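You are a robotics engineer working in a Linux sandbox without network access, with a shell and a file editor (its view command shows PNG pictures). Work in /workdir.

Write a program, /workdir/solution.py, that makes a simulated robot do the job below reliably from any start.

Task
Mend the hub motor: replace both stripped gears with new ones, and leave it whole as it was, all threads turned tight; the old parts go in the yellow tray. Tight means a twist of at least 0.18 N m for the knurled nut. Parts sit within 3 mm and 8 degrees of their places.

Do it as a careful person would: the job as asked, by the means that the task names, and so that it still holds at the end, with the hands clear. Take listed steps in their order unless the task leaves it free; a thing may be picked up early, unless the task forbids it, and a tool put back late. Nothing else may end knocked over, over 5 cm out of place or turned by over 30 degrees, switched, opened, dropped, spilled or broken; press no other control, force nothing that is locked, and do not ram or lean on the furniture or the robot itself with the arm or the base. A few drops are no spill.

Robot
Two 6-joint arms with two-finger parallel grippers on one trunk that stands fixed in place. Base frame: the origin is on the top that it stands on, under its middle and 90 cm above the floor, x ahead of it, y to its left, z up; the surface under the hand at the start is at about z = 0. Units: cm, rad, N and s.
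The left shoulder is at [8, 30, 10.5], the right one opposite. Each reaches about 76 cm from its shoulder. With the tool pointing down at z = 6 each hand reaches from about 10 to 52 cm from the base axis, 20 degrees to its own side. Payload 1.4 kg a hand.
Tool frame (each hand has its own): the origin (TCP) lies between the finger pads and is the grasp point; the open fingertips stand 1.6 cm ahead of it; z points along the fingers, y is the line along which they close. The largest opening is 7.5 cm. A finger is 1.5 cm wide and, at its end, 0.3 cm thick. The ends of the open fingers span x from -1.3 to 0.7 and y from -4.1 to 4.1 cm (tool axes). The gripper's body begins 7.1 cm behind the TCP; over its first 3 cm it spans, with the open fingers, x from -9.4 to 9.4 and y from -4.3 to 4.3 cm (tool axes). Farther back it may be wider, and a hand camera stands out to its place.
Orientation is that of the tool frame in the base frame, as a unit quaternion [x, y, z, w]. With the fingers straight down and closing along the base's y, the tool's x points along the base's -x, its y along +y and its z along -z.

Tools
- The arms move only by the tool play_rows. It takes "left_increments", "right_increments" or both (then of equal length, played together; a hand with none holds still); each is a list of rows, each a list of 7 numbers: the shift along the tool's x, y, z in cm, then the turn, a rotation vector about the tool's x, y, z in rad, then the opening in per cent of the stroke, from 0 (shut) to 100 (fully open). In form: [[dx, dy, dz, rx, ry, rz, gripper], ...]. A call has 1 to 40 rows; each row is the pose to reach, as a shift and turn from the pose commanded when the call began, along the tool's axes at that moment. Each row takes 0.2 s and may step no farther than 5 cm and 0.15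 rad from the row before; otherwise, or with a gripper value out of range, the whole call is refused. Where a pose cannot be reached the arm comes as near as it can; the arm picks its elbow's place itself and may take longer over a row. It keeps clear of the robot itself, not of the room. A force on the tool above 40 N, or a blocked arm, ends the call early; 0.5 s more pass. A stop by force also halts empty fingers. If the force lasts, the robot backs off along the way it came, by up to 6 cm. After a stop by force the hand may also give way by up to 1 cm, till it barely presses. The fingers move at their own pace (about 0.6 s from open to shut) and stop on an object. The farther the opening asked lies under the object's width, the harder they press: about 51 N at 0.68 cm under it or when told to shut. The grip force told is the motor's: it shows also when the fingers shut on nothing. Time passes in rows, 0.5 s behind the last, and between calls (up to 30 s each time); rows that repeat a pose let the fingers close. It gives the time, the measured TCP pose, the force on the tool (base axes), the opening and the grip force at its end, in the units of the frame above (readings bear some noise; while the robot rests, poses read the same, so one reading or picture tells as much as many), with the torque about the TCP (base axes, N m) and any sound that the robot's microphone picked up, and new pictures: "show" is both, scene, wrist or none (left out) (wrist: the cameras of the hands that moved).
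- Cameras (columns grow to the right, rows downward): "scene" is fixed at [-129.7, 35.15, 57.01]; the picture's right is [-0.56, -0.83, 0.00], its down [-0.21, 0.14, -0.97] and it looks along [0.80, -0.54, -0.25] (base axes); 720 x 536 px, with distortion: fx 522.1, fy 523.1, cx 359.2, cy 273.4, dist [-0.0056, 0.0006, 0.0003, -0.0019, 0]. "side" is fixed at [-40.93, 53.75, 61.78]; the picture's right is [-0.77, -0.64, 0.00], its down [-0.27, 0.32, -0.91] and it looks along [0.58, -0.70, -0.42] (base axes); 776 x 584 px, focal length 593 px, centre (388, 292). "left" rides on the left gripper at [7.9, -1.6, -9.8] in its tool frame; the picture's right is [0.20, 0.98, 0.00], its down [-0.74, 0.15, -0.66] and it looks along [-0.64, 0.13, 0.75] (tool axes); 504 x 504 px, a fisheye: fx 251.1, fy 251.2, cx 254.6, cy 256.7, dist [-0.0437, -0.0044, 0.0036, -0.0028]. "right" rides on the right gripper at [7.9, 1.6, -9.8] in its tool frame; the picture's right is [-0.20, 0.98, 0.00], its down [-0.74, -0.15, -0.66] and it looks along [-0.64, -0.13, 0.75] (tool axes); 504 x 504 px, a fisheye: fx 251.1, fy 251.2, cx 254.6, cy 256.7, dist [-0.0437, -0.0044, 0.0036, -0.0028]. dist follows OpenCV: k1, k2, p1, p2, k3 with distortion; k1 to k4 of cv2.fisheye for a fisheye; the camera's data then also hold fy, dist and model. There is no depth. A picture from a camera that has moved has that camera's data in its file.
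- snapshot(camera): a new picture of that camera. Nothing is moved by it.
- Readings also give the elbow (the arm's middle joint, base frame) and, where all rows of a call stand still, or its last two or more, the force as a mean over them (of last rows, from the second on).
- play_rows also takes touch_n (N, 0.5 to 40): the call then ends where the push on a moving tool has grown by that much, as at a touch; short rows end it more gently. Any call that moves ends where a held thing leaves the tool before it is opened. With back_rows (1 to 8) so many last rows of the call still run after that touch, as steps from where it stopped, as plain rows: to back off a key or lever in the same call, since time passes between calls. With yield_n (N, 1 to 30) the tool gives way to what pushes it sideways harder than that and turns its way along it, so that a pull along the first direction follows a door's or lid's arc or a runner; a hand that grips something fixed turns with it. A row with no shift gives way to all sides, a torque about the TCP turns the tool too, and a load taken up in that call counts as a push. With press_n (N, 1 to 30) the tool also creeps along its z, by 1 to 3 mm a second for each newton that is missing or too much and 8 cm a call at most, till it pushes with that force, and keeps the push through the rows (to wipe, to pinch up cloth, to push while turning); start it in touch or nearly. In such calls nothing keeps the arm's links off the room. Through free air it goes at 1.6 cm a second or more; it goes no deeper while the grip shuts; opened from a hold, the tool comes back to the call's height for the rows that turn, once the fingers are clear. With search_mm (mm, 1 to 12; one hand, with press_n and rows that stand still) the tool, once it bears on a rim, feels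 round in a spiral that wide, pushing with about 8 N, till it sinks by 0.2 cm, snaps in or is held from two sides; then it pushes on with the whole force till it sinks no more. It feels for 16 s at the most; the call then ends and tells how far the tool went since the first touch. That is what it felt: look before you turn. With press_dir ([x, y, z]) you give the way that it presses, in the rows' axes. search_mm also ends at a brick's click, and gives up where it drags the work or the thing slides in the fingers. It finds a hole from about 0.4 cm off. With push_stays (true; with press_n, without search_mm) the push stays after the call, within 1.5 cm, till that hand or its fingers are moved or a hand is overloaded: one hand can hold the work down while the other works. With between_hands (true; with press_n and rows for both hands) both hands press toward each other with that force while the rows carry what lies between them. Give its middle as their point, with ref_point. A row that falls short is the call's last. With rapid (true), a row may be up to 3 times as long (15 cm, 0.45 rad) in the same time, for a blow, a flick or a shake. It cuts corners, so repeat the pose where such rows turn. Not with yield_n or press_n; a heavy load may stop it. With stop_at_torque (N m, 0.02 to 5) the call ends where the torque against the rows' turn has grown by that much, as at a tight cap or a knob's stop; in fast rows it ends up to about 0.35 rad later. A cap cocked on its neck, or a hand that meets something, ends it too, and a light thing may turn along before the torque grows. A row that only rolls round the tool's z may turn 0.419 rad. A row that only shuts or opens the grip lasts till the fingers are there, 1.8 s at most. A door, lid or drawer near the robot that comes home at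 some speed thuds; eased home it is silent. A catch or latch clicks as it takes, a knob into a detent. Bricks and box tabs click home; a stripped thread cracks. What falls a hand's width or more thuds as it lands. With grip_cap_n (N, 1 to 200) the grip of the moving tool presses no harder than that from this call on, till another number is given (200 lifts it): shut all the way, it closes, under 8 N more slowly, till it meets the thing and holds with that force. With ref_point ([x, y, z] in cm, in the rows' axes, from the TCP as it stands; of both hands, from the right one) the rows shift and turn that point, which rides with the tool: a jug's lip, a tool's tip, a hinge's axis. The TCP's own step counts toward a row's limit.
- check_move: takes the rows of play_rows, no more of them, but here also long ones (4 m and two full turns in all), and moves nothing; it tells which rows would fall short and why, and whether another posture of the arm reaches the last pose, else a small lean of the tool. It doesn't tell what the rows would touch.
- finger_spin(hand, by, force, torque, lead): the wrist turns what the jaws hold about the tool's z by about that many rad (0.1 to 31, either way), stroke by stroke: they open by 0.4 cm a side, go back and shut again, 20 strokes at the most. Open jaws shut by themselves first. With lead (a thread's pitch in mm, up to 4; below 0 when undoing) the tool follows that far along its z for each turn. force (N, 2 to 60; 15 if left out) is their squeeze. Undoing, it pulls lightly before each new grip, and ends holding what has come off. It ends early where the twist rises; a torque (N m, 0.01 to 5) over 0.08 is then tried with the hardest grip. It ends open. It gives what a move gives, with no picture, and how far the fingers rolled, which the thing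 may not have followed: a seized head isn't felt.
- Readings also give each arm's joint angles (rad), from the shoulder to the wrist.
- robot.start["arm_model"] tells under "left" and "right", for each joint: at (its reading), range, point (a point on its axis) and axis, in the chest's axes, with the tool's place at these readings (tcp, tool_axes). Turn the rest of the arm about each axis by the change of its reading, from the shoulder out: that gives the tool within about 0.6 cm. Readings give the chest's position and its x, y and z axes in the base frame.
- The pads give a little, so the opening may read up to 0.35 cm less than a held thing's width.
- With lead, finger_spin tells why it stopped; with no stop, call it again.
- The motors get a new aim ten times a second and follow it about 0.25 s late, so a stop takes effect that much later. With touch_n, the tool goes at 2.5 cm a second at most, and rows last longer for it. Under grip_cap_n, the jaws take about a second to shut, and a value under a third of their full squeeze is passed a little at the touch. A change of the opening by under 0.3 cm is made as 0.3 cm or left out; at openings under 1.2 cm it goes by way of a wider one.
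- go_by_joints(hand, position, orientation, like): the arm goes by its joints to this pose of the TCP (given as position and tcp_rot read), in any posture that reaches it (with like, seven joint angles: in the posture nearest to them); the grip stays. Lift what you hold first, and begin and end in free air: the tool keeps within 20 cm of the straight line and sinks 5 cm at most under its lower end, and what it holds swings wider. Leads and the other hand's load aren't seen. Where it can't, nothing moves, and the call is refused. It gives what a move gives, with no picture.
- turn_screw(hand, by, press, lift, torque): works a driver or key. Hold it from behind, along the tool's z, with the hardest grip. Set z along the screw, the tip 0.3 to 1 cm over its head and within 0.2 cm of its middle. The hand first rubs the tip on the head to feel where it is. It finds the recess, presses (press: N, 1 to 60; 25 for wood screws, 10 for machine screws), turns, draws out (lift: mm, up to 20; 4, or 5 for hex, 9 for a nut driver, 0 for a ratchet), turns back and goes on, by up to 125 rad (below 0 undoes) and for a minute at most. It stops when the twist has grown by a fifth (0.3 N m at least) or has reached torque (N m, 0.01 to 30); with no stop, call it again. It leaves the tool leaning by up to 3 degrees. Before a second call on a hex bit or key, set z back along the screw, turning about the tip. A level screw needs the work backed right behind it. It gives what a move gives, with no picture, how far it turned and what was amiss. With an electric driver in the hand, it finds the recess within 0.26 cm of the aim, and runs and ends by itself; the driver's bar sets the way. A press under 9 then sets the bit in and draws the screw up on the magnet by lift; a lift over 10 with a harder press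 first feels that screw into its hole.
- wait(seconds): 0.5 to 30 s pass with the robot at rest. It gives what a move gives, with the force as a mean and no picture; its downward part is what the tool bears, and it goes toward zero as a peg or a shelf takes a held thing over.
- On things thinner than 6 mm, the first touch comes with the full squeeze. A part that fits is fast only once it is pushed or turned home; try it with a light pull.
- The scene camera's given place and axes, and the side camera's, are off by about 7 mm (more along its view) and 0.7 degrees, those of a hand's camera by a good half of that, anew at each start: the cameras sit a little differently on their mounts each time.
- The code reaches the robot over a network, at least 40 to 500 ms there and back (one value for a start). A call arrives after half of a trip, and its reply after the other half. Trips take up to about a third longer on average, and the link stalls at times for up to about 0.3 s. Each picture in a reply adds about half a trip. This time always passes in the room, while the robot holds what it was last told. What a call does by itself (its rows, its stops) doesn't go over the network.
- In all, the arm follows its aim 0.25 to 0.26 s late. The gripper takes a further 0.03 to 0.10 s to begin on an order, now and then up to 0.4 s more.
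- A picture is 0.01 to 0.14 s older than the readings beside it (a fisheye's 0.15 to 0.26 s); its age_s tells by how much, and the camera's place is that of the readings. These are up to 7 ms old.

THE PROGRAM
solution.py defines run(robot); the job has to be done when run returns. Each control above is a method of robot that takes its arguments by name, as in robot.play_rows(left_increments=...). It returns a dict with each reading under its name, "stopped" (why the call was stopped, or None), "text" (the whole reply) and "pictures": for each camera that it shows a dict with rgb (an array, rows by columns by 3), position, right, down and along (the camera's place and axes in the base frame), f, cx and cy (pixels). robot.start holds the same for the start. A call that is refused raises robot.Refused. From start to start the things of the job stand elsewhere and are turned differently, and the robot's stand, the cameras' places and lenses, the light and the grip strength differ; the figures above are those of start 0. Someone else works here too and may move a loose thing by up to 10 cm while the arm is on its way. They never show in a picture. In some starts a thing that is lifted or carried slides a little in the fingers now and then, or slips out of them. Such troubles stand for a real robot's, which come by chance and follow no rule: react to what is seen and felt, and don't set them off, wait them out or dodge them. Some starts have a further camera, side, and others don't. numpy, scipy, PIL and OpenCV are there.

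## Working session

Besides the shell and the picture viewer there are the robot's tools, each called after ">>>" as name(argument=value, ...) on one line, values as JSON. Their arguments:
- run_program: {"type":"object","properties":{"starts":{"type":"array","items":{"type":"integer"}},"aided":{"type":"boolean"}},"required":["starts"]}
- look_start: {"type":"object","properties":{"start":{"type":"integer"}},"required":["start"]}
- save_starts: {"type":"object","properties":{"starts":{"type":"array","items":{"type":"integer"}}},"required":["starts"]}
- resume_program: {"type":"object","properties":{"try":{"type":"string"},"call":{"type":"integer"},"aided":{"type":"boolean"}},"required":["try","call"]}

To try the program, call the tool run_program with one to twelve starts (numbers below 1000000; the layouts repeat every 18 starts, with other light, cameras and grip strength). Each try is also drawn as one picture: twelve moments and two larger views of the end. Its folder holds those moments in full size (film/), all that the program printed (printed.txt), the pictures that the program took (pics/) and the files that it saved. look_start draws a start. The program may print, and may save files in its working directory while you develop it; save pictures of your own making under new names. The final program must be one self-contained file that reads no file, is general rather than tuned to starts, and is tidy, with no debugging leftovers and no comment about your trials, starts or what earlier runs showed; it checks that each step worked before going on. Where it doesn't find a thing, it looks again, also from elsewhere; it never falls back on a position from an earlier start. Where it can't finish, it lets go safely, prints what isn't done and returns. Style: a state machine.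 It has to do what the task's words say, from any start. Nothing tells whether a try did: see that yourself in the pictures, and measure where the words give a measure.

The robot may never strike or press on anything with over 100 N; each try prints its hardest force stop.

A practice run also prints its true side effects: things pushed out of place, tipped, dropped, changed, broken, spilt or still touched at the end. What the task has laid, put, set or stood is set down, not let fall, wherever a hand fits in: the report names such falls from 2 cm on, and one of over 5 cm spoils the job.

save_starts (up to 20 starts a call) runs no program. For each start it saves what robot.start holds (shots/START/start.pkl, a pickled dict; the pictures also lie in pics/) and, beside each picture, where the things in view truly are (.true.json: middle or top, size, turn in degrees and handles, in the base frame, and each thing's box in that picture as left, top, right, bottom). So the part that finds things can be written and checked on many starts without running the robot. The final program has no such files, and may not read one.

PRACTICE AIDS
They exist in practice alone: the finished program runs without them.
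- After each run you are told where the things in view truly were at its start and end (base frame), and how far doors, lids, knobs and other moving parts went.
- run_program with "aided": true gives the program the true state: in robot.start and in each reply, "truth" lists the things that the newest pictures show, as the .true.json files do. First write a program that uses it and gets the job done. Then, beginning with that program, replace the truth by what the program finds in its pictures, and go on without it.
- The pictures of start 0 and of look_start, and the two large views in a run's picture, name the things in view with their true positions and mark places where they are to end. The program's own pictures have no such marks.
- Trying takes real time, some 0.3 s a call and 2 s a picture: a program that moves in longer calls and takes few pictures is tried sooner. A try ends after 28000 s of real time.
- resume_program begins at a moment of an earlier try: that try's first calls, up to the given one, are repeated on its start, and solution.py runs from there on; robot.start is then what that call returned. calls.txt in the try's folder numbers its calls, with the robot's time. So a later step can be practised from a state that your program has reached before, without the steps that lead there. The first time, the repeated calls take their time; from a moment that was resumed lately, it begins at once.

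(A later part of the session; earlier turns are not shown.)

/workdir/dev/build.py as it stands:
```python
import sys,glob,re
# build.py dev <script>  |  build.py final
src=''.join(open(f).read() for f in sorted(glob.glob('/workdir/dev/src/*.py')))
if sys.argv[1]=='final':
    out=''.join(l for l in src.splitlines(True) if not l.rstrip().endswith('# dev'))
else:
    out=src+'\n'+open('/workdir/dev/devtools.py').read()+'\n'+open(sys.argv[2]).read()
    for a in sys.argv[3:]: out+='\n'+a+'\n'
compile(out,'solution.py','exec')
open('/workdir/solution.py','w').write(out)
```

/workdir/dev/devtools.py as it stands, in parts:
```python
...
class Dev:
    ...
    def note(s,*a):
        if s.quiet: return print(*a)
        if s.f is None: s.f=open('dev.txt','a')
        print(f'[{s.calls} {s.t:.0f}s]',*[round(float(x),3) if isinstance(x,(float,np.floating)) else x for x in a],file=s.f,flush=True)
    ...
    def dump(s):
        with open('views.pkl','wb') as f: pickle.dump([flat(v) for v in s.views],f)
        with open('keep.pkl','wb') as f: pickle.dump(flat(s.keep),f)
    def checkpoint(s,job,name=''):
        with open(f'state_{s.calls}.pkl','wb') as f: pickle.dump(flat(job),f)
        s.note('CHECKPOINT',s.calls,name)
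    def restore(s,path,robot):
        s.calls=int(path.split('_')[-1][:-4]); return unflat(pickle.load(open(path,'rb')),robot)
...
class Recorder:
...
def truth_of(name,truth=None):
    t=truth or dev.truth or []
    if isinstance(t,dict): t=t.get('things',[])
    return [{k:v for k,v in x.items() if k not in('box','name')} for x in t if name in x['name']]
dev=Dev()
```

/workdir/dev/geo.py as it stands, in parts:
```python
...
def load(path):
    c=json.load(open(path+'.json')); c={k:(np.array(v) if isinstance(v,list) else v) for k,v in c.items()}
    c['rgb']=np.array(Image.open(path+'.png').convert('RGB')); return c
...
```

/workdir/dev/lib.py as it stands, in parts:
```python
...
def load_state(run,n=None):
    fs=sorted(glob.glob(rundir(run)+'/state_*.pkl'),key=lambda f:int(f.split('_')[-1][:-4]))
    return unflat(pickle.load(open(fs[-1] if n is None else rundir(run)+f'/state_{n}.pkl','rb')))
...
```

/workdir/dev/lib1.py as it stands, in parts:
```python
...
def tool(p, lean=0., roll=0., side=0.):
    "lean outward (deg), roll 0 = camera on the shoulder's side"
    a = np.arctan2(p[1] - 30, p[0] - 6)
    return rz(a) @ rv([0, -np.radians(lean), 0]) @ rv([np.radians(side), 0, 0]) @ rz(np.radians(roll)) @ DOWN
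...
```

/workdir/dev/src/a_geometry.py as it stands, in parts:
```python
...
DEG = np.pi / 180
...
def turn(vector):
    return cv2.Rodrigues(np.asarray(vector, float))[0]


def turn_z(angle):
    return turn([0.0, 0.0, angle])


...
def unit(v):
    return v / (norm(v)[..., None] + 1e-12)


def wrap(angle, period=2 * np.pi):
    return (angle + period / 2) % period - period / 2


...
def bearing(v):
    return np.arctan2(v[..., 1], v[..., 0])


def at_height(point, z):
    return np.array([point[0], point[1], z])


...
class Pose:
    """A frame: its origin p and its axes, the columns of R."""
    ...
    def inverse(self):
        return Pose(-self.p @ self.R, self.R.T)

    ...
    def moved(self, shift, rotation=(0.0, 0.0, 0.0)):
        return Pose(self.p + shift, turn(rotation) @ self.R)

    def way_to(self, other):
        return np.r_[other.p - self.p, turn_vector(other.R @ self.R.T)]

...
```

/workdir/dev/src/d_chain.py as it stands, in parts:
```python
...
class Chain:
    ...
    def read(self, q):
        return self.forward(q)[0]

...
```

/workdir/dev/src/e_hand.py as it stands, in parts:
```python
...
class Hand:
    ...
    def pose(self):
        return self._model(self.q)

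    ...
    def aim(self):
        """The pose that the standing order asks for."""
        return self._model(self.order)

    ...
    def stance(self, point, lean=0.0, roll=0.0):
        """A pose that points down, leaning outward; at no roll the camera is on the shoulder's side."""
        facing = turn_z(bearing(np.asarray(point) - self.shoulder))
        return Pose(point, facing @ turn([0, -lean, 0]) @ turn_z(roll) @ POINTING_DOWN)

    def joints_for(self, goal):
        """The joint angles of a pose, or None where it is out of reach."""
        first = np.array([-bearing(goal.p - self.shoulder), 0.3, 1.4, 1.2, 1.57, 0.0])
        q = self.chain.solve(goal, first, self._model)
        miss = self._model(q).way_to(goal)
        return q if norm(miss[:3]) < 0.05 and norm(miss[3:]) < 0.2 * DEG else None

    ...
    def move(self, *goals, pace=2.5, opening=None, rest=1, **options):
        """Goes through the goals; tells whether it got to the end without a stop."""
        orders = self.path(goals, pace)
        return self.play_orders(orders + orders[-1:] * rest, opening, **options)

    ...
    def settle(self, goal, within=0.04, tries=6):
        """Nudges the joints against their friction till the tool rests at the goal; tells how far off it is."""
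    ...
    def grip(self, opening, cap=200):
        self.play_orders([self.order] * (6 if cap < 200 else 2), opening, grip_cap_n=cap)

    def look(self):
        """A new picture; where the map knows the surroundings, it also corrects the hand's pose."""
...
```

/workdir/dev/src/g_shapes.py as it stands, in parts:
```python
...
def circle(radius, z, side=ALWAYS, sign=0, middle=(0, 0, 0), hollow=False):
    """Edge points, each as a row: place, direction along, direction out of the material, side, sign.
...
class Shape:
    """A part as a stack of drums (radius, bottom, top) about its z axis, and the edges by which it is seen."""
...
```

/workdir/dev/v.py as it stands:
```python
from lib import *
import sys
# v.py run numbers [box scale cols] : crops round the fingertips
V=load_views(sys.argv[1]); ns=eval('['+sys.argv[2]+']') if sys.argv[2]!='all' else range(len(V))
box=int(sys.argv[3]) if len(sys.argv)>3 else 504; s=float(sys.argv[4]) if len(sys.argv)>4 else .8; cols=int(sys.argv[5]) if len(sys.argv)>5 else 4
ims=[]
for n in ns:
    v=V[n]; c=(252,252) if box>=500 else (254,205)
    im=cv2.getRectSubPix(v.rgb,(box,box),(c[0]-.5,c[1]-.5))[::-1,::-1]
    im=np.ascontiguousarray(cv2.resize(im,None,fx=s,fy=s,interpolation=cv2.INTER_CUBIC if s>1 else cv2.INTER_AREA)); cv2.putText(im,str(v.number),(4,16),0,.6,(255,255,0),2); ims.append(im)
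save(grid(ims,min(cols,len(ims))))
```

View /workdir/pics/m.png

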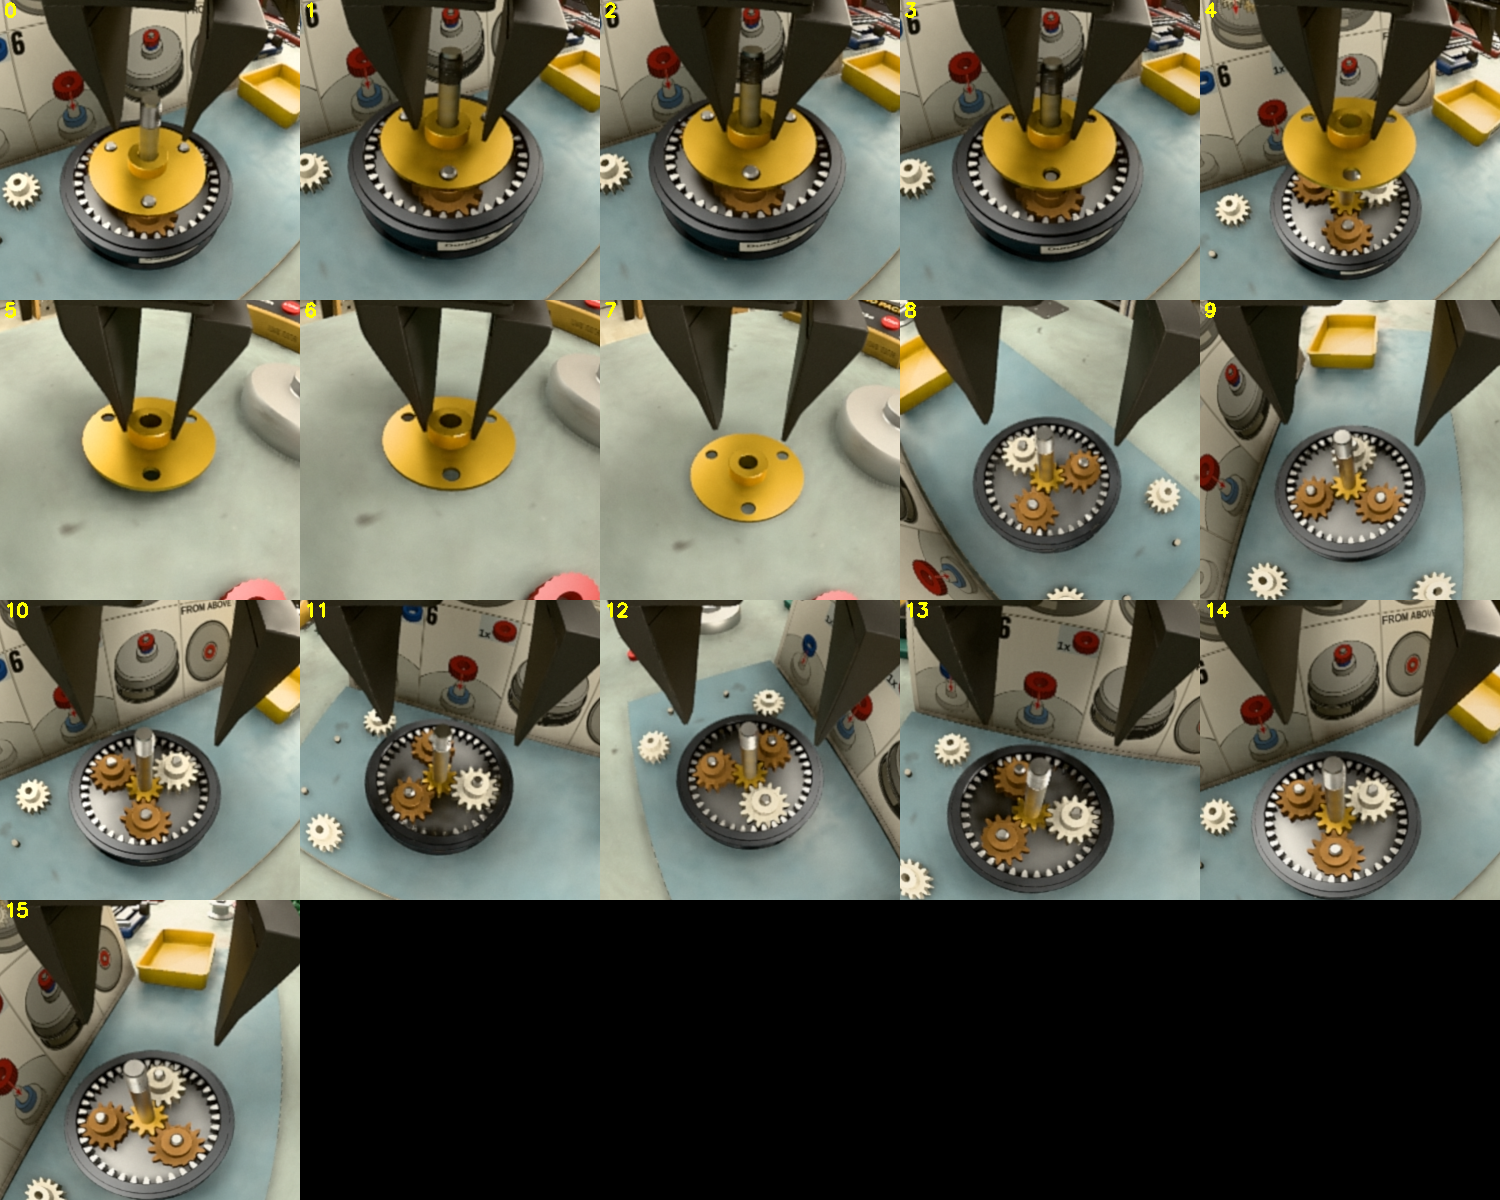

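```bash
cd /workdir/dev; cat > xlib.py <<'E'
G0=np.array([0.1,0,0.9])
def grasp(hand,p,lean,roll):
    R=hand.stance(p,0,roll*DEG).R@turn([0,-lean*DEG,0])
    return Pose(p-R@G0,R)
def up(P,z): return P.moved([0,0,z])
def yaw(P): return np.degrees(bearing(P.R[:,0]))
def tilt(P): return np.degrees(np.arccos(np.clip(P.R[2,2],-1,1)))
def screens(M): return [(AXLE,M)]+[(Shape([(2,0,1),(1,1,2)],[circle(1,1)]),M@Pose(p+[0,0,5.4])) for p in PINS]
def shell(v,M,extra=()):
    P,s=SHELL.fit([v],M,[.1,.1,.01,1e-4,1e-4,.02],(3,2,1.5),screens=screens(M)+list(extra)); dev.note('shell',P.p,yaw(P),s); return P
def inhand(v,shape,H,screens=()):
    P,s=shape.fit([v],v.tool@H,[.15,.08,.03,.02,.03,.1],axes=v.tool.R,screens=screens); H2=v.tool.inverse()@P; w=H.way_to(H2)
    dev.note('inhand',w[:3]*10,np.degrees(w[3:]),s,'world',P.p,yaw(P),tilt(P)); return H2
def roll_for(hand,p,xdir): return np.degrees(wrap(xdir*DEG-bearing(hand.shoulder-p)))
E
cat > x6.py <<'E'
exec(open('/workdir/dev/xlib.py').read())
def run(robot):
    robot=Recorder(robot)
    try:
        S=dev.restore('/workdir/runs/010_start0/state_234.pkl',robot); hand,face=S['hand'],S['face']
        b=face[2]-9.2; M=Pose([31.98,6.38,b],turn_z(-89.4*DEG))
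        for k,xdir,spot in ((2,150,(34.1,-18.5)),(1,210-45,(38.3,-18.5))):
            pin=M.out(PINS[k]+[0,0,7.08]); roll=roll_for(hand,pin,xdir); g=grasp(hand,pin,4,roll); dev.note('roll',roll)
            out=unit(at_height(pin-M.p,0))
            hand.move(up(grasp(hand,pin,14,roll),8),opening=3.2)
            hand.move(up(g,2.5)); v=hand.look(); M=shell(v,M); pin=M.out(PINS[k]+[0,0,7.08]); g=grasp(hand,pin,4,roll)
            hand.move(g,pace=.8); v=hand.look(); shell(v,M); hand.grip(0,20); v=hand.look()
            H=v.tool.inverse()@(M@Pose(PINS[k]+[0,0,5.4]))
            hand.move(up(g,1.2),pace=.3); hand.look(); hand.move(up(g,3.3),pace=.6); hand.look(); dev.note(truth_of('gear'))
            hand.move(grasp(hand,pin+.8*out+[0,0,8.3],14,roll),pace=1.5)
            hand.move(grasp(hand,np.array([30,-8,15]),25,0)); hand.look()
            hand.move(grasp(hand,np.array([*spot,9]),28,0)); hand.look()
            hand.move(grasp(hand,np.array([*spot,b+4.4]),28,0),pace=1); hand.look()
            hand.move(grasp(hand,np.array([*spot,b+3.7]),28,0),pace=.3); hand.look()
            hand.grip(3.0); hand.move(grasp(hand,np.array([*spot,10]),28,0),pace=1); hand.look(); dev.note(truth_of('gear'))
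            hand.move(grasp(hand,np.array([30,-8,15]),25,0))
        hand.move(grasp(hand,np.array([28,4,16]),14,0),grasp(hand,np.array([23.6,15,12]),0,0)); hand.look()
        S['M']=M
        dev.checkpoint(S)
    finally:
        dev.dump()
E
python build.py dev x6.py
```

```text
(no output)
```

>>> resume_program(try="010_start0", call=234, aided=true)

```text
start 0: the program crashed; ended at 462 s after 21 calls; force stops 0; side effects: none; picture: runs/011_start0/film.png
truly, at the start (base frame, cm): planet gear middle [23.5, 15.0, 2.2], turned -175.0 degrees; planet gear middle [38.1, 15.9, 2.2], turned 86.0 degrees; motor cover middle [31.8, 6.3, 8.6], turned -90.0 degrees; seal spacer middle [31.8, 6.3, 10.9], turned -90.0 degrees; knurled nut middle [31.8, 6.3, 11.9], turned -90.0 degrees; yellow tray top [36.2, -21.1, 1.6], turned -90.0 degrees; scrap tray middle [36.2, -21.1, 2.7], turned -90.0 degrees; crimp press sliding table middle [54.0, -36.0, 3.8], slid to 12.0 (shut 0.0, open 12.0); wheel hub bearing middle [32.0, -47.0, 4.1], slid to 0.0 (shut 0.0, open 0.7); wheel hub middle [32.0, -47.0, 1.9], turned 0.0 degrees; motor shell middle [31.8, 6.3, 7.3], turned -90.0 degrees; programmer speed limit dial middle [59.5, -12.2, 6.6], turned to 0.0 degrees (shut 0.0, open 120.0); crimp press ram middle [66.5, -36.0, 16.7], slid to -0.0 (shut 0.0, open 3.6); pack charger mode dial middle [58.8, 25.3, 7.4], turned to 0.0 degrees (shut 0.0, open 120.0); wheel hub bearing middle [26.0, -56.0, 4.1], slid to 0.0 (shut 0.0, open 0.7); wheel hub middle [26.0, -56.0, 1.9], turned 0.0 degrees
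truly, at the end (base frame, cm): planet gear middle [31.7, 3.3, 6.4], turned -90.0 degrees; planet gear middle [23.5, 15.0, 2.2], turned -175.0 degrees; planet gear middle [38.1, 15.9, 2.2], turned 86.0 degrees; gear retainer middle [25.2, 46.8, 0.6], turned -6.0 degrees; motor cover middle [37.9, 41.4, 1.8], turned -27.0 degrees; seal spacer middle [29.1, 32.8, 0.5], turned -44.0 degrees; knurled nut middle [22.2, 35.9, 0.6], turned -97.0 degrees; stripped gear middle [34.4, 7.8, 6.4], turned 116.0 degrees; stripped gear middle [33.7, -19.4, 2.6], turned -73.0 degrees; yellow tray top [36.1, -21.1, 1.6], turned -90.0 degrees; scrap tray middle [36.1, -21.1, 2.7], turned -90.0 degrees; motor repair board middle [31.4, -1.9, 1.4], turned -90.0 degrees; crimp press sliding table middle [54.0, -36.0, 3.8], slid to 12.0 (shut 0.0, open 12.0); wheel hub bearing middle [32.0, -47.0, 4.1], slid to 0.0 (shut 0.0, open 0.7); wheel hub middle [32.0, -47.0, 1.9], turned 0.0 degrees; motor shell middle [31.7, 6.3, 7.3], turned -90.0 degrees
truly, parts that move: crimp press sliding table slides from 0 (shut) to 120 (open) mm: 120 at the start, 120 to 120 on the way, 120 at the end; wheel hub bearing slides from 0 (shut) to 7 (open) mm: 0 at the start, 0 to 0 on the way, 0 at the end; programmer speed limit dial turns from 0 (shut) to 120 (open) degrees: 0 at the start, 0 to 0 on the way, 0 at the end; crimp press ram slides from 0 (shut) to 36 (open) mm: -0 at the start, -0 to -0 on the way, -0 at the end; pack charger mode dial turns from 0 (shut) to 120 (open) degrees: 0 at the start, 0 to 0 on the way, 0 at the end; service bench left top drawer slides from 0 (shut) to 368 (open) mm: 0 at the start, 0 to 0 on the way, 0 at the end
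Traceback (most recent call last):
  File "solution.py", line 905, in run
    hand.grip(3.0); hand.move(grasp(hand,np.array([*spot,10]),28,0),pace=1); hand.look(); dev.note(truth_of('gear'))
                    ~~~~~~~~~^^^^^^^^^^^^^^^^^^^^^^^^^^^^^^^^^^^^^^^^^^^^^^
  File "solution.py", line 534, in move
    orders = self.path(goals, pace)
  File "solution.py", line 529, in path
    raise Setback("a pose is out of reach")
<run_path>.Setback: a pose is out of reach
```

```bash
cd /workdir/dev; cat ../runs/011_start0/dev.txt | cut -c1-260; python v.py 011 all 300 1.0 5
```

```text
[234 0s] roll 13.441
[235 437s]   at [29.07  7.64 15.46] lag [-1.43 -2.31 -1.15] [ 0.1  0.5 -0.8] F [ 1.8 -1.2  1.3] Tz -0.04 w 3.23 0.1  
[236 439s]   at [29.25  7.76 10.26] lag [-1.9  -1.19  2.04] [-0.1 -0.5 -0.4] F [ 1.1 -2.1  1.2] Tz 0.03 w 3.23 0.1  
[237 439s] look 98 [-0.28 -0.39  0.07 -0.1   0.04 -0.32]
[237 439s]   view 0
[237 439s] shell [32.02  6.38 -0.42] -89.518 0.651
[238 441s]   at [29.26  7.68  7.83] lag [-1.74 -1.52  2.48] [-0.1 -0.3 -0.3] F [ 0.  -0.2  1.1] Tz 0.03 w 3.23 0.0  
[239 441s] look 77 [-0.08 -0.19  0.12 -0.1   0.11 -0.29]
[239 441s]   view 1
[239 441s] shell [32.04  6.38 -0.42] -89.492 0.658
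[240 444s]   at [29.26  7.74  7.66] lag [-0.95 -0.28  0.62] [ 0.1 -0.2 -0.2] F [ 2.7 -1.4  1.8] Tz 0.03 w 1.88 18.7  
[241 444s] look 70 [ 0.53  0.37 -0.26 -0.    0.01 -0.08]
[241 444s]   view 2
[242 447s]   at [29.39  7.86  8.48] lag [-0.94 -0.23 -2.8 ] [ 0.3 -0.3 -0.3] F [-1.   0.5 -1. ] Tz 0.0 w 1.88 18.7  
[243 447s] look 80 [ 0.38 -0.06  0.   -0.04  0.04 -0.08]
[243 447s]   view 3
[244 449s]   at [29.32  7.86 10.51] lag [-0.95  0.88 -3.59] [ 0.6  0.3 -0.3] F [ 0.1 -0.4 -0.8] Tz 0.0 w 1.88 18.2  
[245 449s] look 95 [ 0.54  0.21 -0.21  0.02  0.03 -0.06]
[245 449s]   view 4
[245 449s] [{'centre': [31.7, 3.3, 6.4], 'size': [3.8, 3.9, 2.0], 'yaw': -90.0, 'tilt': 0, 'foot_top_z': [5.4, 7.4]}, {'centre': [23.5, 15.0, 2.2], 'size': [3.8, 3.9, 2.0], 'yaw': -175.0, 'tilt': 0, 'foot_top_z': [1.2, 3.2]}, {'centre': [38.1, 15.9, 2.2], 'siz
[246 451s]   at [28.59  8.36 15.62] lag [-1.16 -0.52 -2.11] [ 0.2  0.4 -0.4] F [ 0.3  0.  -0.6] Tz -0.04 w 1.88 18.3  
[247 453s]   at [29.59 -7.56 15.86] lag [-2.56  1.64  0.06] [-0.1  0.2  0.4] F [-1.8  3.1 -1.8] Tz 0.06 w 1.88 19.0  
[248 453s] look 50 [-0.19 -0.62  0.02 -0.05 -0.13  0.13]
[248 453s]   view 5
[249 456s]   at [ 33.84 -18.31  10.1 ] lag [-0.99 -0.8   2.14] [-0.2  0.1  0.1] F [ 0.3 -0.6 -1.2] Tz 0.06 w 1.88 18.5  
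[250 456s] look 12 [-0.05  0.03 -0.03 -0.07 -0.    0.1 ]
[250 456s]   view 6
[251 459s]   at [ 33.67 -18.15   4.4 ] lag [-2.53  0.53 -3.86] [ 0.4  0.6 -0. ] F [ 1.6 -2.8  0.5] Tz -0.03 w 1.88 18.6  
[252 459s] look 8 [0. 0. 0. 0. 0. 0.]
[252 459s]   view 7
[253 461s]   at [ 33.69 -18.2    4.14] lag [-2.52  0.2  -0.22] [ 0.5  0.6 -0.2] F [ 3.4 -6.1  2.4] Tz -0.03 w 1.88 18.5  
[254 461s] look 6 [0. 0. 0. 0. 0. 0.]
[254 461s]   view 8
[255 462s]   at [ 33.73 -18.18   4.17] lag [-1.38  0.41 -0.17] [ 0.5  0.3 -0. ] F [ 2.1 -4.1  1.6] Tz -0.01 w 2.98 0.0  
```

View /workdir/pics/m.png

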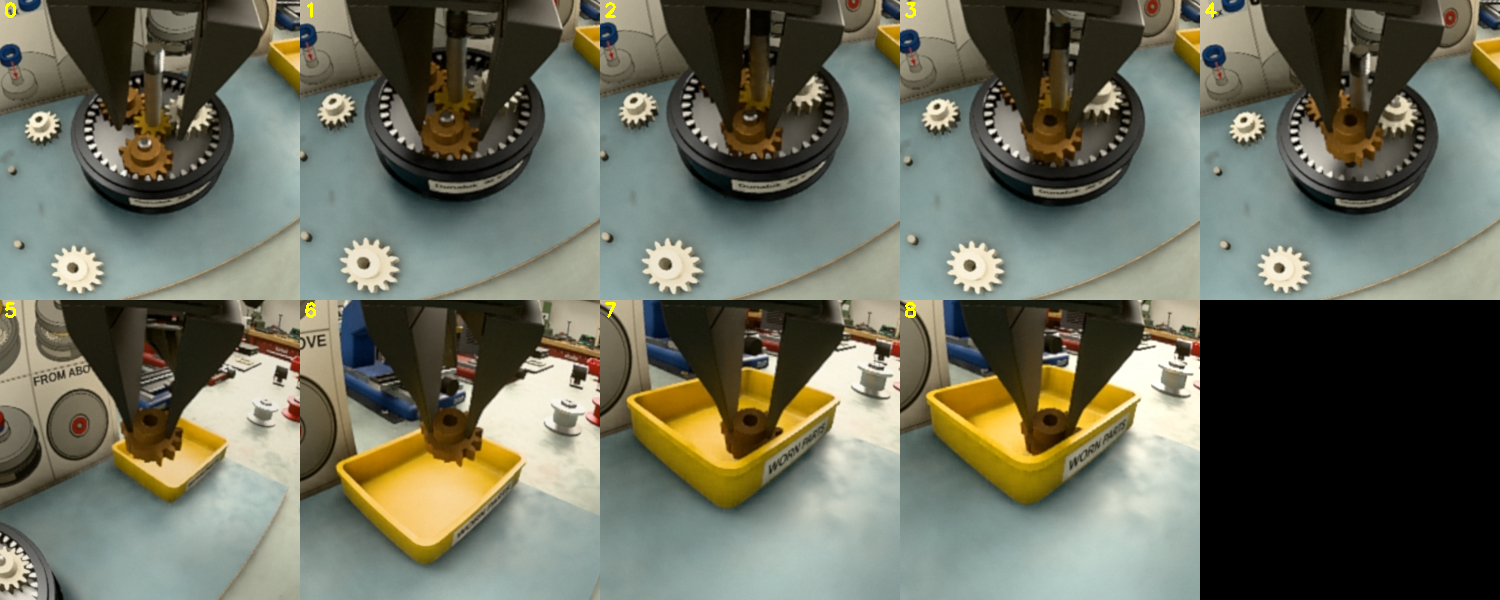

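```bash
cd /workdir/dev; cat > f13.py <<'E'
from lib import *
exec(open('xlib.py').read())
S=load_state('010'); hand=S['hand']; print(np.degrees(hand.chain.limits).T, hand.shoulder)
for spot in ((34.1,-18.5),(38.3,-18.5),(36.2,-21.1),(34.5,-23.5)):
    print(spot)
    for lean in (15,20,25,30,35,40,45,50):
        zs=[z for z in np.arange(2,25,1.) if hand.joints_for(grasp(hand,np.array([*spot,z]),lean,0)) is not None]
        q=hand.joints_for(grasp(hand,np.array([*spot,4.]),lean,0))
        print('  ',lean,(min(zs),max(zs)) if zs else None, None if q is None else np.degrees(q).round())
E
python f13.py; python - <<'E'
import pickle,numpy as np
for s in range(18):
    d=pickle.load(open(f'/workdir/shots/{s}/start.pkl','rb')); print(s,d['left_position'],d['right_position'],d['chest position'],np.round(d['arm_model']['left']['point'][0],1), list(d['pictures']))
E
```

```text
[[-148.  -88.    2.  -88.    2. -118.]
 [ 173.  118.  175.   88.  178.  118.]] [ 5.99 29.99  6.41]
(34.1, -18.5)
   15 None None
   20 None None
   25 (np.float64(2.0), np.float64(6.0)) [59. 59. 33. 63. 87.  1.]
   30 (np.float64(2.0), np.float64(11.0)) [59. 49. 52. 49. 87.  1.]
   35 (np.float64(2.0), np.float64(15.0)) [59. 43. 65. 37. 87.  1.]
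   40 (np.float64(2.0), np.float64(19.0)) [59. 38. 75. 26. 87.  1.]
   45 (np.float64(2.0), np.float64(22.0)) [59. 35. 84. 16. 87.  1.]
   50 (np.float64(2.0), np.float64(24.0)) [59. 32. 92.  6. 87.  1.]
(38.3, -18.5)
   15 None None
   20 None None
   25 None None
   30 (np.float64(2.0), np.float64(6.0)) [56. 59. 35. 57. 87.  1.]
   35 (np.float64(2.0), np.float64(11.0)) [56. 50. 53. 42. 87.  1.]
   40 (np.float64(2.0), np.float64(15.0)) [56. 44. 66. 30. 87.  1.]
   45 (np.float64(2.0), np.float64(19.0)) [56. 40. 76. 20. 87.  1.]
   50 (np.float64(2.0), np.float64(23.0)) [56. 37. 84.  9. 87.  1.]
(36.2, -21.1)
   15 None None
   20 None None
   25 None None
   30 (np.float64(2.0), np.float64(3.0)) None
   35 (np.float64(2.0), np.float64(9.0)) [59. 53. 46. 45. 87.  1.]
   40 (np.float64(2.0), np.float64(14.0)) [59. 47. 60. 33. 87.  1.]
   45 (np.float64(2.0), np.float64(18.0)) [59. 42. 71. 22. 87.  1.]
   50 (np.float64(2.0), np.float64(22.0)) [59. 39. 80. 11. 87.  1.]
(34.5, -23.5)
   15 None None
   20 None None
   25 None None
   30 None None
   35 (np.float64(2.0), np.float64(6.0)) [61. 59. 35. 51. 87.  1.]
   40 (np.float64(2.0), np.float64(11.0)) [61. 51. 53. 36. 87.  1.]
   45 (np.float64(2.0), np.float64(16.0)) [61. 45. 66. 24. 87.  1.]
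   50 (np.float64(2.0), np.float64(20.0)) [61. 42. 75. 13. 87.  1.]
0 [30.48, 29.71, 13.28] [39.83, -29.69, 12.17] [-0.01, -0.01, 10.5] [ 6.  30.  -4.1] ['scene', 'right', 'left', 'side']
1 [30.56, 29.65, 12.63] [39.61, -29.65, 12.75] [-0.01, -0.01, 10.51] [ 6.  30.  -4.1] ['scene', 'right', 'left', 'side']
2 [30.51, 29.66, 11.94] [39.6, -29.7, 12.26] [-0.01, 0.0, 10.51] [ 6.  30.  -4.1] ['scene', 'right', 'left', 'side']
3 [30.52, 29.69, 12.09] [39.74, -29.63, 12.17] [0.0, -0.01, 10.48] [ 6.  30.  -4.1] ['scene', 'right', 'left', 'side']
4 [30.72, 29.7, 11.9] [39.71, -29.65, 12.22] [0.01, -0.0, 10.51] [ 6.  30.  -4.1] ['scene', 'right', 'left', 'side']
5 [30.37, 29.73, 14.31] [39.74, -29.64, 12.21] [-0.0, -0.0, 10.5] [ 6.  30.  -4.1] ['scene', 'right', 'left', 'side']
6 [30.49, 29.69, 12.89] [39.71, -29.62, 12.18] [0.01, 0.01, 10.49] [ 6.  30.  -4.1] ['scene', 'right', 'left', 'side']
7 [30.53, 29.66, 12.32] [39.66, -29.65, 12.2] [-0.02, -0.01, 10.49] [ 6.  30.  -4.1] ['scene', 'right', 'left', 'side']
8 [30.42, 29.68, 13.38] [39.72, -29.63, 12.16] [0.0, -0.02, 10.51] [ 6.  30.  -4.1] ['scene', 'right', 'left', 'side']
9 [30.63, 29.67, 11.82] [39.57, -29.62, 12.22] [-0.02, 0.02, 10.49] [ 6.  30.  -4.1] ['scene', 'right', 'left', 'side']
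10 [30.46, 29.7, 12.63] [39.82, -29.62, 12.18] [-0.01, 0.01, 10.49] [ 6.  30.  -4.1] ['scene', 'right', 'left', 'side']
11 [30.3, 29.68, 14.15] [39.61, -29.65, 12.23] [0.0, 0.01, 10.49] [ 6.  30.  -4.1] ['scene', 'right', 'left', 'side']
12 [30.57, 29.62, 12.03] [39.69, -29.69, 12.21] [-0.01, 0.01, 10.5] [ 6.  30.  -4.1] ['scene', 'right', 'left', 'side']
13 [30.55, 29.66, 12.11] [39.73, -29.66, 12.18] [-0.01, 0.02, 10.5] [ 6.  30.  -4.1] ['scene', 'right', 'left', 'side']
14 [30.5, 29.72, 12.69] [39.69, -29.65, 12.15] [0.02, 0.02, 10.5] [ 6.  30.  -4.1] ['scene', 'right', 'left', 'side']
15 [30.65, 29.69, 11.9] [39.67, -29.62, 12.24] [-0.01, 0.01, 10.49] [ 6.  30.  -4.1] ['scene', 'right', 'left', 'side']
16 [30.52, 29.64, 12.17] [39.64, -29.64, 12.18] [0.0, -0.0, 10.49] [ 6.  30.  -4.1] ['scene', 'right', 'left', 'side']
17 [30.5, 29.66, 12.72] [39.82, -29.6, 12.25] [-0.0, -0.0, 10.5] [ 6.  30.  -4.1] ['scene', 'right', 'left', 'side']
```

```bash
cd /workdir/dev; sed -i 's/\]),28,0)/]),37,0)/g; s/b+4.4\]/b+4.9]/; s/b+3.7\]/b+4.1]/' x6.py; python build.py dev x6.py
```

```text
(no output)
```

>>> resume_program(try="010_start0", call=234, aided=true)

```text
start 0: the program ran to its end; ended at 502 s after 50 calls; force stops 0; side effects: none; picture: runs/012_start0/film.png
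truly, at the start (base frame, cm): planet gear middle [23.5, 15.0, 2.2], turned -175.0 degrees; planet gear middle [38.1, 15.9, 2.2], turned 86.0 degrees; motor cover middle [31.8, 6.3, 8.6], turned -90.0 degrees; seal spacer middle [31.8, 6.3, 10.9], turned -90.0 degrees; knurled nut middle [31.8, 6.3, 11.9], turned -90.0 degrees; yellow tray top [36.2, -21.1, 1.6], turned -90.0 degrees; scrap tray middle [36.2, -21.1, 2.7], turned -90.0 degrees; crimp press sliding table middle [54.0, -36.0, 3.8], slid to 12.0 (shut 0.0, open 12.0); wheel hub bearing middle [32.0, -47.0, 4.1], slid to 0.0 (shut 0.0, open 0.7); wheel hub middle [32.0, -47.0, 1.9], turned 0.0 degrees; motor shell middle [31.8, 6.3, 7.3], turned -90.0 degrees; programmer speed limit dial middle [59.5, -12.2, 6.6], turned to 0.0 degrees (shut 0.0, open 120.0); crimp press ram middle [66.5, -36.0, 16.7], slid to -0.0 (shut 0.0, open 3.6); pack charger mode dial middle [58.8, 25.3, 7.4], turned to 0.0 degrees (shut 0.0, open 120.0); wheel hub bearing middle [26.0, -56.0, 4.1], slid to 0.0 (shut 0.0, open 0.7); wheel hub middle [26.0, -56.0, 1.9], turned 0.0 degrees
truly, at the end (base frame, cm): planet gear middle [31.7, 3.3, 6.4], turned -90.0 degrees; planet gear middle [23.5, 15.0, 2.2], turned -175.0 degrees; planet gear middle [38.1, 15.9, 2.2], turned 86.0 degrees; gear retainer middle [25.2, 46.8, 0.6], turned -6.0 degrees; motor cover middle [37.9, 41.4, 1.8], turned -27.0 degrees; seal spacer middle [29.1, 32.8, 0.5], turned -44.0 degrees; knurled nut middle [22.2, 35.9, 0.6], turned -97.0 degrees; stripped gear middle [38.3, -20.0, 2.6], turned 86.0 degrees; stripped gear middle [34.4, -19.9, 2.6], turned -72.0 degrees; yellow tray top [36.2, -21.1, 1.6], turned -90.0 degrees; scrap tray middle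 [36.2, -21.1, 2.7], turned -90.0 degrees; motor shell middle [31.7, 6.3, 7.3], turned -90.0 degrees; crimp press sliding table middle [54.0, -36.0, 3.8], slid to 12.0 (shut 0.0, open 12.0); wheel hub bearing middle [32.0, -47.0, 4.1], slid to 0.0 (shut 0.0, open 0.7); wheel hub middle [32.0, -47.0, 1.9], turned 0.0 degrees; motor repair board middle [31.4, -1.9, 1.4], turned -90.0 degrees
truly, parts that move: crimp press sliding table slides from 0 (shut) to 120 (open) mm: 120 at the start, 120 to 120 on the way, 120 at the end; wheel hub bearing slides from 0 (shut) to 7 (open) mm: 0 at the start, 0 to 0 on the way, 0 at the end; programmer speed limit dial turns from 0 (shut) to 120 (open) degrees: 0 at the start, 0 to 0 on the way, 0 at the end; crimp press ram slides from 0 (shut) to 36 (open) mm: -0 at the start, -0 to -0 on the way, -0 at the end; pack charger mode dial turns from 0 (shut) to 120 (open) degrees: 0 at the start, 0 to 0 on the way, 0 at the end
```

```bash
cd /workdir/dev; grep -v "view\|centre" ../runs/012_start0/dev.txt | tail -n +18 | cut -c1-200; python v.py 012 "*range(7,21)" 300 1.0 5
```

```text
[249 456s]   at [ 33.51 -17.96   9.81] lag [-3.7   1.52  0.26] [ 0.5  0.4 -0.1] F [-1.9  3.6 -1.6] Tz 0.02 w 1.91 18.9  
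[250 456s] look 14 [ 0.21 -0.06 -0.06 -0.07  0.02  0.03]
[251 458s]   at [ 33.67 -18.15   5.61] lag [-1.85 -0.6   3.71] [-0.3 -0.   0. ] F [ 0.7 -0.9  0.2] Tz 0.0 w 1.91 19.2  
[252 458s] look 8 [0. 0. 0. 0. 0. 0.]
[253 460s]   at [ 33.68 -18.2    4.69] lag [-1.88 -0.79  1.95] [ 0.   0.1 -0.2] F [ 0.2 -0.4  0.2] Tz 0.01 w 1.91 19.1  
[254 460s] look 7 [0. 0. 0. 0. 0. 0.]
[255 462s]   at [ 33.68 -18.23   4.69] lag [-1.89 -1.    1.61] [-0.   0.1 -0.2] F [ 0.2 -0.1  1.7] Tz 0.0 w 3.01 0.0  
[256 464s]   at [ 33.57 -18.23  10.33] lag [-1.88 -0.67 -3.99] [-0.   0.1 -0.2] F [-1.3  1.8 -1.8] Tz -0.01 w 3.01 0.1  
[257 464s] look 13 [ 0.26 -0.42  0.42 -0.09 -0.12  0.12]
[258 466s]   at [29.74 -8.09 15.78] lag [-1.02 -3.1  -0.88] [-0.1 -0.1 -0.3] F [ 1.2 -1.8  1.3] Tz 0.01 w 3.01 0.2  
[258 466s] roll 22.663
[259 469s]   at [34.43  7.63 15.47] lag [-0.2  -2.94 -0.85] [-0.2  0.1 -0.9] F [ 1.3 -0.1 -0.2] Tz -0.02 w 3.31 0.1  
[260 470s]   at [34.49  7.82 10.35] lag [-1.55 -1.16  2.76] [-0.1 -0.4 -0. ] F [-0.4 -0.4  0.5] Tz 0.08 w 3.31 0.1  
[261 470s] look 67 [-0.53  0.11  0.17 -0.1   0.01 -0.22]
[261 470s] shell [31.97  6.4  -0.42] -89.458 0.731
[262 473s]   at [34.52  7.81  7.79] lag [-1.06 -1.59  2.09] [ 0.2 -0.1 -0.5] F [ 0.4 -0.4  0.8] Tz -0.01 w 3.31 0.1  
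[263 473s] look 59 [-0.49 -0.25 -0.02 -0.06  0.01 -0.27]
[263 473s] shell [31.98  6.4  -0.42] -89.381 0.646
[264 476s]   at [34.42  7.8   7.59] lag [-1.2  -0.78  0.14] [ 0.2  0.  -0.3] F [-0.4 -0.9  0.6] Tz 0.0 w 1.88 18.1  
[265 476s] look 66 [-0.11  0.39 -0.12 -0.07  0.03 -0.19]
[266 478s]   at [34.47  7.89  8.4 ] lag [-1.29 -0.04 -3.58] [ 0.4  0.3 -0.1] F [-1.7  0.4 -0.6] Tz -0.01 w 1.88 18.2  
[267 478s] look 68 [-0.12  0.4  -0.43 -0.05 -0.02 -0.16]
[268 480s]   at [34.44  7.9  10.52] lag [-2.1  -0.92 -3.45] [ 0.4  0.2 -0.3] F [0.5 1.2 0.2] Tz -0.07 w 1.88 18.0  
[269 480s] look 76 [-0.26  0.38 -0.48 -0.06 -0.01 -0.19]
[270 483s]   at [34.99  8.33 15.41] lag [-1.43 -0.58 -4.21] [ 0.4  0.8 -0.3] F [ 1.   0.6 -0.2] Tz -0.05 w 1.88 17.4  
[271 485s]   at [29.66 -7.73 15.82] lag [-1.83  0.24 -0.54] [ 0.2 -0.1  0.3] F [-2.6  4.  -2.7] Tz 0.07 w 1.88 17.9  
[272 485s] look 52 [ 0.03 -0.53 -0.42 -0.   -0.15  0.05]
[273 488s]   at [ 37.58 -18.32   9.86] lag [-3.19 -1.16  0.84] [-0.   0.1 -0.3] F [ 0.  -0.7  0.6] Tz 0.04 w 1.88 18.3  
[274 488s] look 10 [0. 0. 0. 0. 0. 0.]
[275 490s]   at [ 37.7  -18.24   4.86] lag [-3.92 -1.25 -4.23] [ 0.5  0.6 -0.4] F [ 2.7 -3.8  0.4] Tz 0.06 w 1.88 18.2  
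[276 490s] look 9 [0. 0. 0. 0. 0. 0.]
[277 492s]   at [ 37.79 -18.29   4.39] lag [-2.63 -2.01 -0.55] [-0.   0.2 -0.3] F [ 1.9 -2.4  0.9] Tz 0.01 w 1.88 18.1  
[278 492s] look 0 [0. 0. 0. 0. 0. 0.]
[279 494s]   at [ 37.81 -18.3    4.35] lag [-2.65 -2.02 -0.54] [ 0.   0.1 -0.2] F [ 0.8 -0.1 -0.4] Tz -0.01 w 2.98 0.1  
[280 496s]   at [ 37.67 -18.29  10.92] lag [-3.23 -1.38  1.75] [-0.5 -0.1 -0.3] F [-2.   3.6 -1. ] Tz 0.01 w 2.98 0.1  
[281 496s] look 13 [-0.05  0.03  0.58 -0.13 -0.08  0.  ]
[282 499s]   at [30.05 -7.96 15.77] lag [ 1.05 -2.67 -0.9 ] [-0.3 -0.1 -0.1] F [ 1.6 -2.5  1.7] Tz 0.01 w 2.98 0.1  
[283 502s]   at [23.66 14.57 12.92] lag [-0.11 -3.41  0.27] [-0.2 -0.  -0.3] F [ 1.8 -1.6  1.4] Tz 0.04 w 2.98 0.1  
[284 502s] look 88 [ 0.   -0.88 -0.24 -0.07 -0.02 -0.29]
[284 502s] CHECKPOINT 284 
```

View /workdir/pics/m.png

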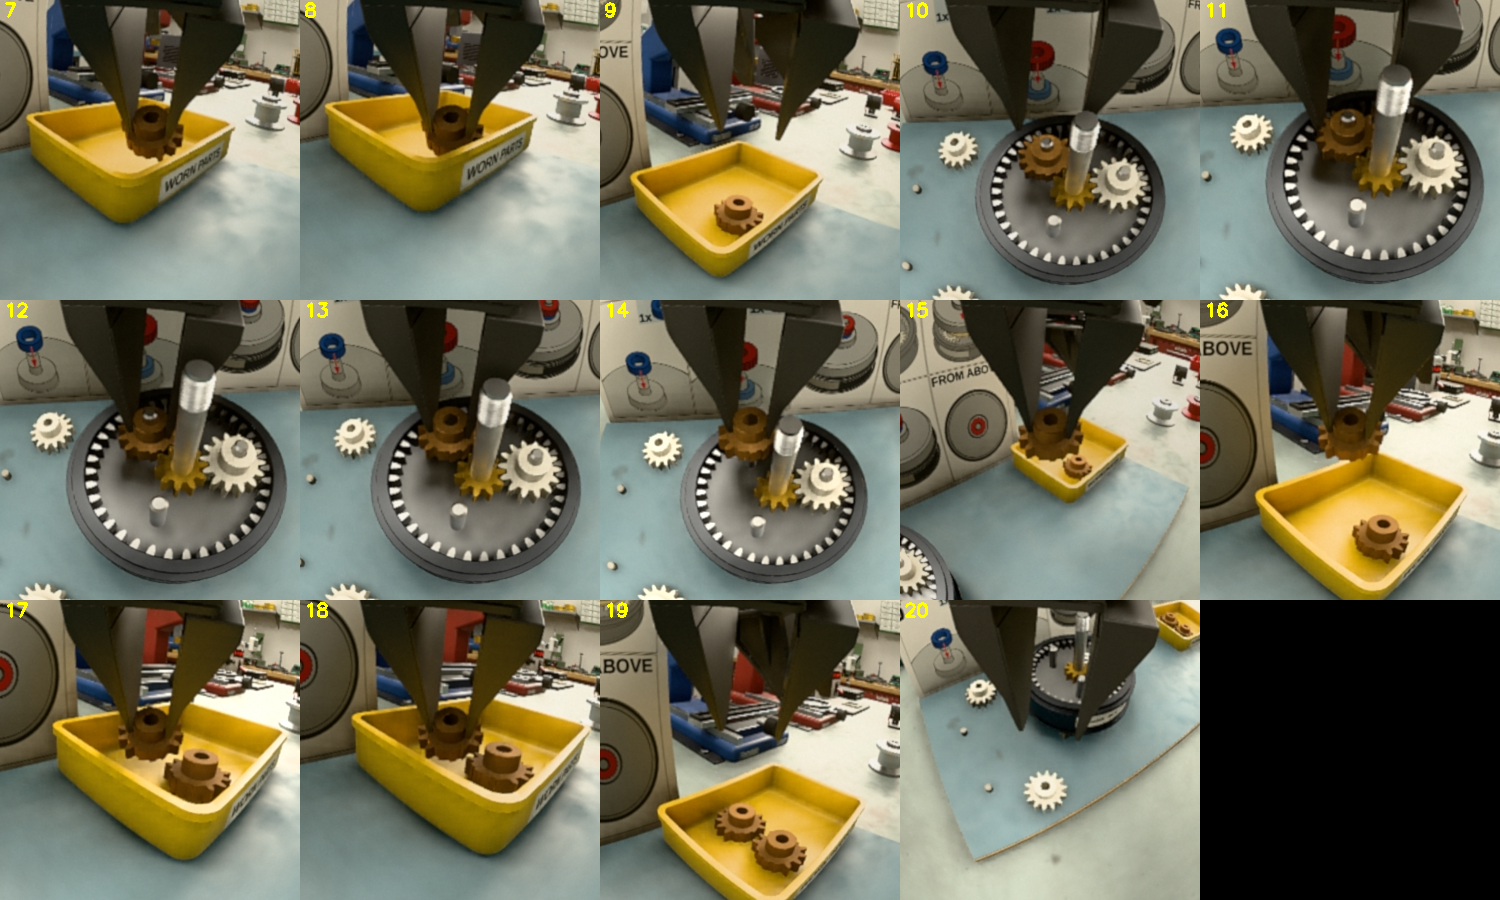

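```bash
cd /workdir/dev; cat > x7.py <<'E'
exec(open('/workdir/dev/xlib.py').read())
def run(robot):
    robot=Recorder(robot)
    try:
        S=dev.restore('/workdir/runs/012_start0/state_284.pkl',robot); hand,face,M=S['hand'],S['face'],S['M']
        b=face[2]-9.2; per=GEAR.period
        v=hand.look(); G,s=GEAR.fit([v],Pose([23.65,14.99,b+1.2],turn_z((-175+180/14)*DEG)),[.1,.1,.01,1e-4,1e-4,.05]); dev.note('gear',G.p,yaw(G),s)
        k=2; phi=bearing(PINS[k]@M.R.T)
        T=Pose(M.out(PINS[k]+[0,0,5.4]),turn_z(phi+per*(.5+[0,1/3,-1/3][k])))
        dev.note('target yaw',yaw(T))
        xdir=np.degrees(phi+wrap(bearing(G.R[:,0])-bearing(T.R[:,0]),per))
        p=G.out([0,0,1.68]); g=grasp(hand,p,0,roll_for(hand,p,xdir))
        hand.move(up(g,2.5),opening=3.2); v=hand.look(); lag=hand.aim.p-hand.pose.p
        hand.move(g.moved(lag),pace=.8); hand.look(); hand.grip(0,30); v=hand.look(); H=inhand(v,GEAR,v.tool.inverse()@G)
        hand.move(up(g,2),pace=.6); v=hand.look(); H=inhand(v,GEAR,H)
        hand.move(up(g,8.5))
        def goal(z,d=(0,0),a=0):
            P=Pose(T.p+[0,0,z]+turn_z(phi)@[d[0],d[1],0],turn_z(a*DEG)@T.R); F=hand.pose@H
            P=Pose(P.p,turn_z(bearing(F.R[:,0])+wrap(bearing(P.R[:,0])-bearing(F.R[:,0]),per)))
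            return P@H.inverse()
        hand.move(goal(4.5)); v=hand.look(); H=inhand(v,GEAR,H); M=shell(v,M)
        S.update(M=M,H=H,T=T); dev.checkpoint(S)
        for d,a in (((0,0),0),((.1,0),0),((0,.1),0),((.2,0),0),((0,.2),0),((0,0),3),((0,0),-3)):
            dev.note('TEST',d,a)
            hand.move(goal(4.2,d,a),pace=1); hand.move(goal(3,d,a),pace=.5); hand.settle(goal(3,d,a),.03,4); v=hand.look(); H=inhand(v,GEAR,H); M=shell(v,M,[(GEAR,v.tool@H)])
            T=Pose(M.out(PINS[k]+[0,0,5.4]),T.R); F=v.tool@H
            dev.note('  OFFSET',(F.p-T.p)@turn_z(phi)*10,np.degrees(wrap(bearing(F.R[:,0])-bearing(T.R[:,0]),per)))
            a0=hand.aim
            for z in (.7,1.4,2.1,2.7,3.3):
                hand.move(up(a0,-z),pace=.2); F=hand.pose@H; dev.note('     now',(F.p-T.p)@turn_z(phi)*10)
                if (hand.pose.p-hand.aim.p)[2]>.6: break
            v=hand.look(); H=inhand(v,GEAR,H)
            hand.move(goal(3.5),pace=.4)
    finally:
        dev.dump()
E
python build.py dev x7.py
```

```text
(no output)
```

>>> resume_program(try="012_start0", call=284, aided=true)

```text
start 0: the program ran to its end; ended at 653 s after 110 calls; force stops 0; side effects: motor gear is still touched; picture: runs/013_start0/film.png
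truly, at the start (base frame, cm): planet gear middle [23.5, 15.0, 2.2], turned -175.0 degrees; planet gear middle [38.1, 15.9, 2.2], turned 86.0 degrees; motor cover middle [31.8, 6.3, 8.6], turned -90.0 degrees; seal spacer middle [31.8, 6.3, 10.9], turned -90.0 degrees; knurled nut middle [31.8, 6.3, 11.9], turned -90.0 degrees; yellow tray top [36.2, -21.1, 1.6], turned -90.0 degrees; scrap tray middle [36.2, -21.1, 2.7], turned -90.0 degrees; crimp press sliding table middle [54.0, -36.0, 3.8], slid to 12.0 (shut 0.0, open 12.0); wheel hub bearing middle [32.0, -47.0, 4.1], slid to 0.0 (shut 0.0, open 0.7); wheel hub middle [32.0, -47.0, 1.9], turned 0.0 degrees; motor shell middle [31.8, 6.3, 7.3], turned -90.0 degrees; programmer speed limit dial middle [59.5, -12.2, 6.6], turned to 0.0 degrees (shut 0.0, open 120.0); crimp press ram middle [66.5, -36.0, 16.7], slid to -0.0 (shut 0.0, open 3.6); pack charger mode dial middle [58.8, 25.3, 7.4], turned to 0.0 degrees (shut 0.0, open 120.0); wheel hub bearing middle [26.0, -56.0, 4.1], slid to 0.0 (shut 0.0, open 0.7); wheel hub middle [26.0, -56.0, 1.9], turned 0.0 degrees
truly, at the end (base frame, cm): planet gear middle [31.7, 3.3, 6.4], turned -90.0 degrees; planet gear middle [29.2, 7.7, 9.5], turned -169.0 degrees; planet gear middle [38.1, 15.9, 2.2], turned 86.0 degrees; gear retainer middle [25.2, 46.8, 0.6], turned -6.0 degrees; motor cover middle [37.9, 41.4, 1.8], turned -27.0 degrees; seal spacer middle [29.1, 32.8, 0.5], turned -44.0 degrees; knurled nut middle [22.2, 35.9, 0.6], turned -97.0 degrees; stripped gear middle [38.3, -20.0, 2.6], turned 86.0 degrees; stripped gear middle [34.4, -19.9, 2.6], turned -72.0 degrees; yellow tray top [36.2, -21.1, 1.6], turned -90.0 degrees; motor shell middle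 [31.7, 6.3, 7.3], turned -90.0 degrees; scrap tray middle [36.2, -21.1, 2.7], turned -90.0 degrees; motor repair board middle [31.4, -1.9, 1.4], turned -90.0 degrees; crimp press sliding table middle [54.0, -36.0, 3.8], slid to 12.0 (shut 0.0, open 12.0); motor leaflet middle [48.2, 3.0, 14.9], turned -90.0 degrees; wheel hub bearing middle [32.0, -47.0, 4.1], slid to 0.0 (shut 0.0, open 0.7)
truly, parts that move: crimp press sliding table slides from 0 (shut) to 120 (open) mm: 120 at the start, 120 to 120 on the way, 120 at the end; wheel hub bearing slides from 0 (shut) to 7 (open) mm: 0 at the start, 0 to 0 on the way, 0 at the end; programmer speed limit dial turns from 0 (shut) to 120 (open) degrees: 0 at the start, 0 to 0 on the way, 0 at the end; crimp press ram slides from 0 (shut) to 36 (open) mm: -0 at the start, -0 to -0 on the way, -0 at the end; pack charger mode dial turns from 0 (shut) to 120 (open) degrees: 0 at the start, 0 to 0 on the way, 0 at the end
```

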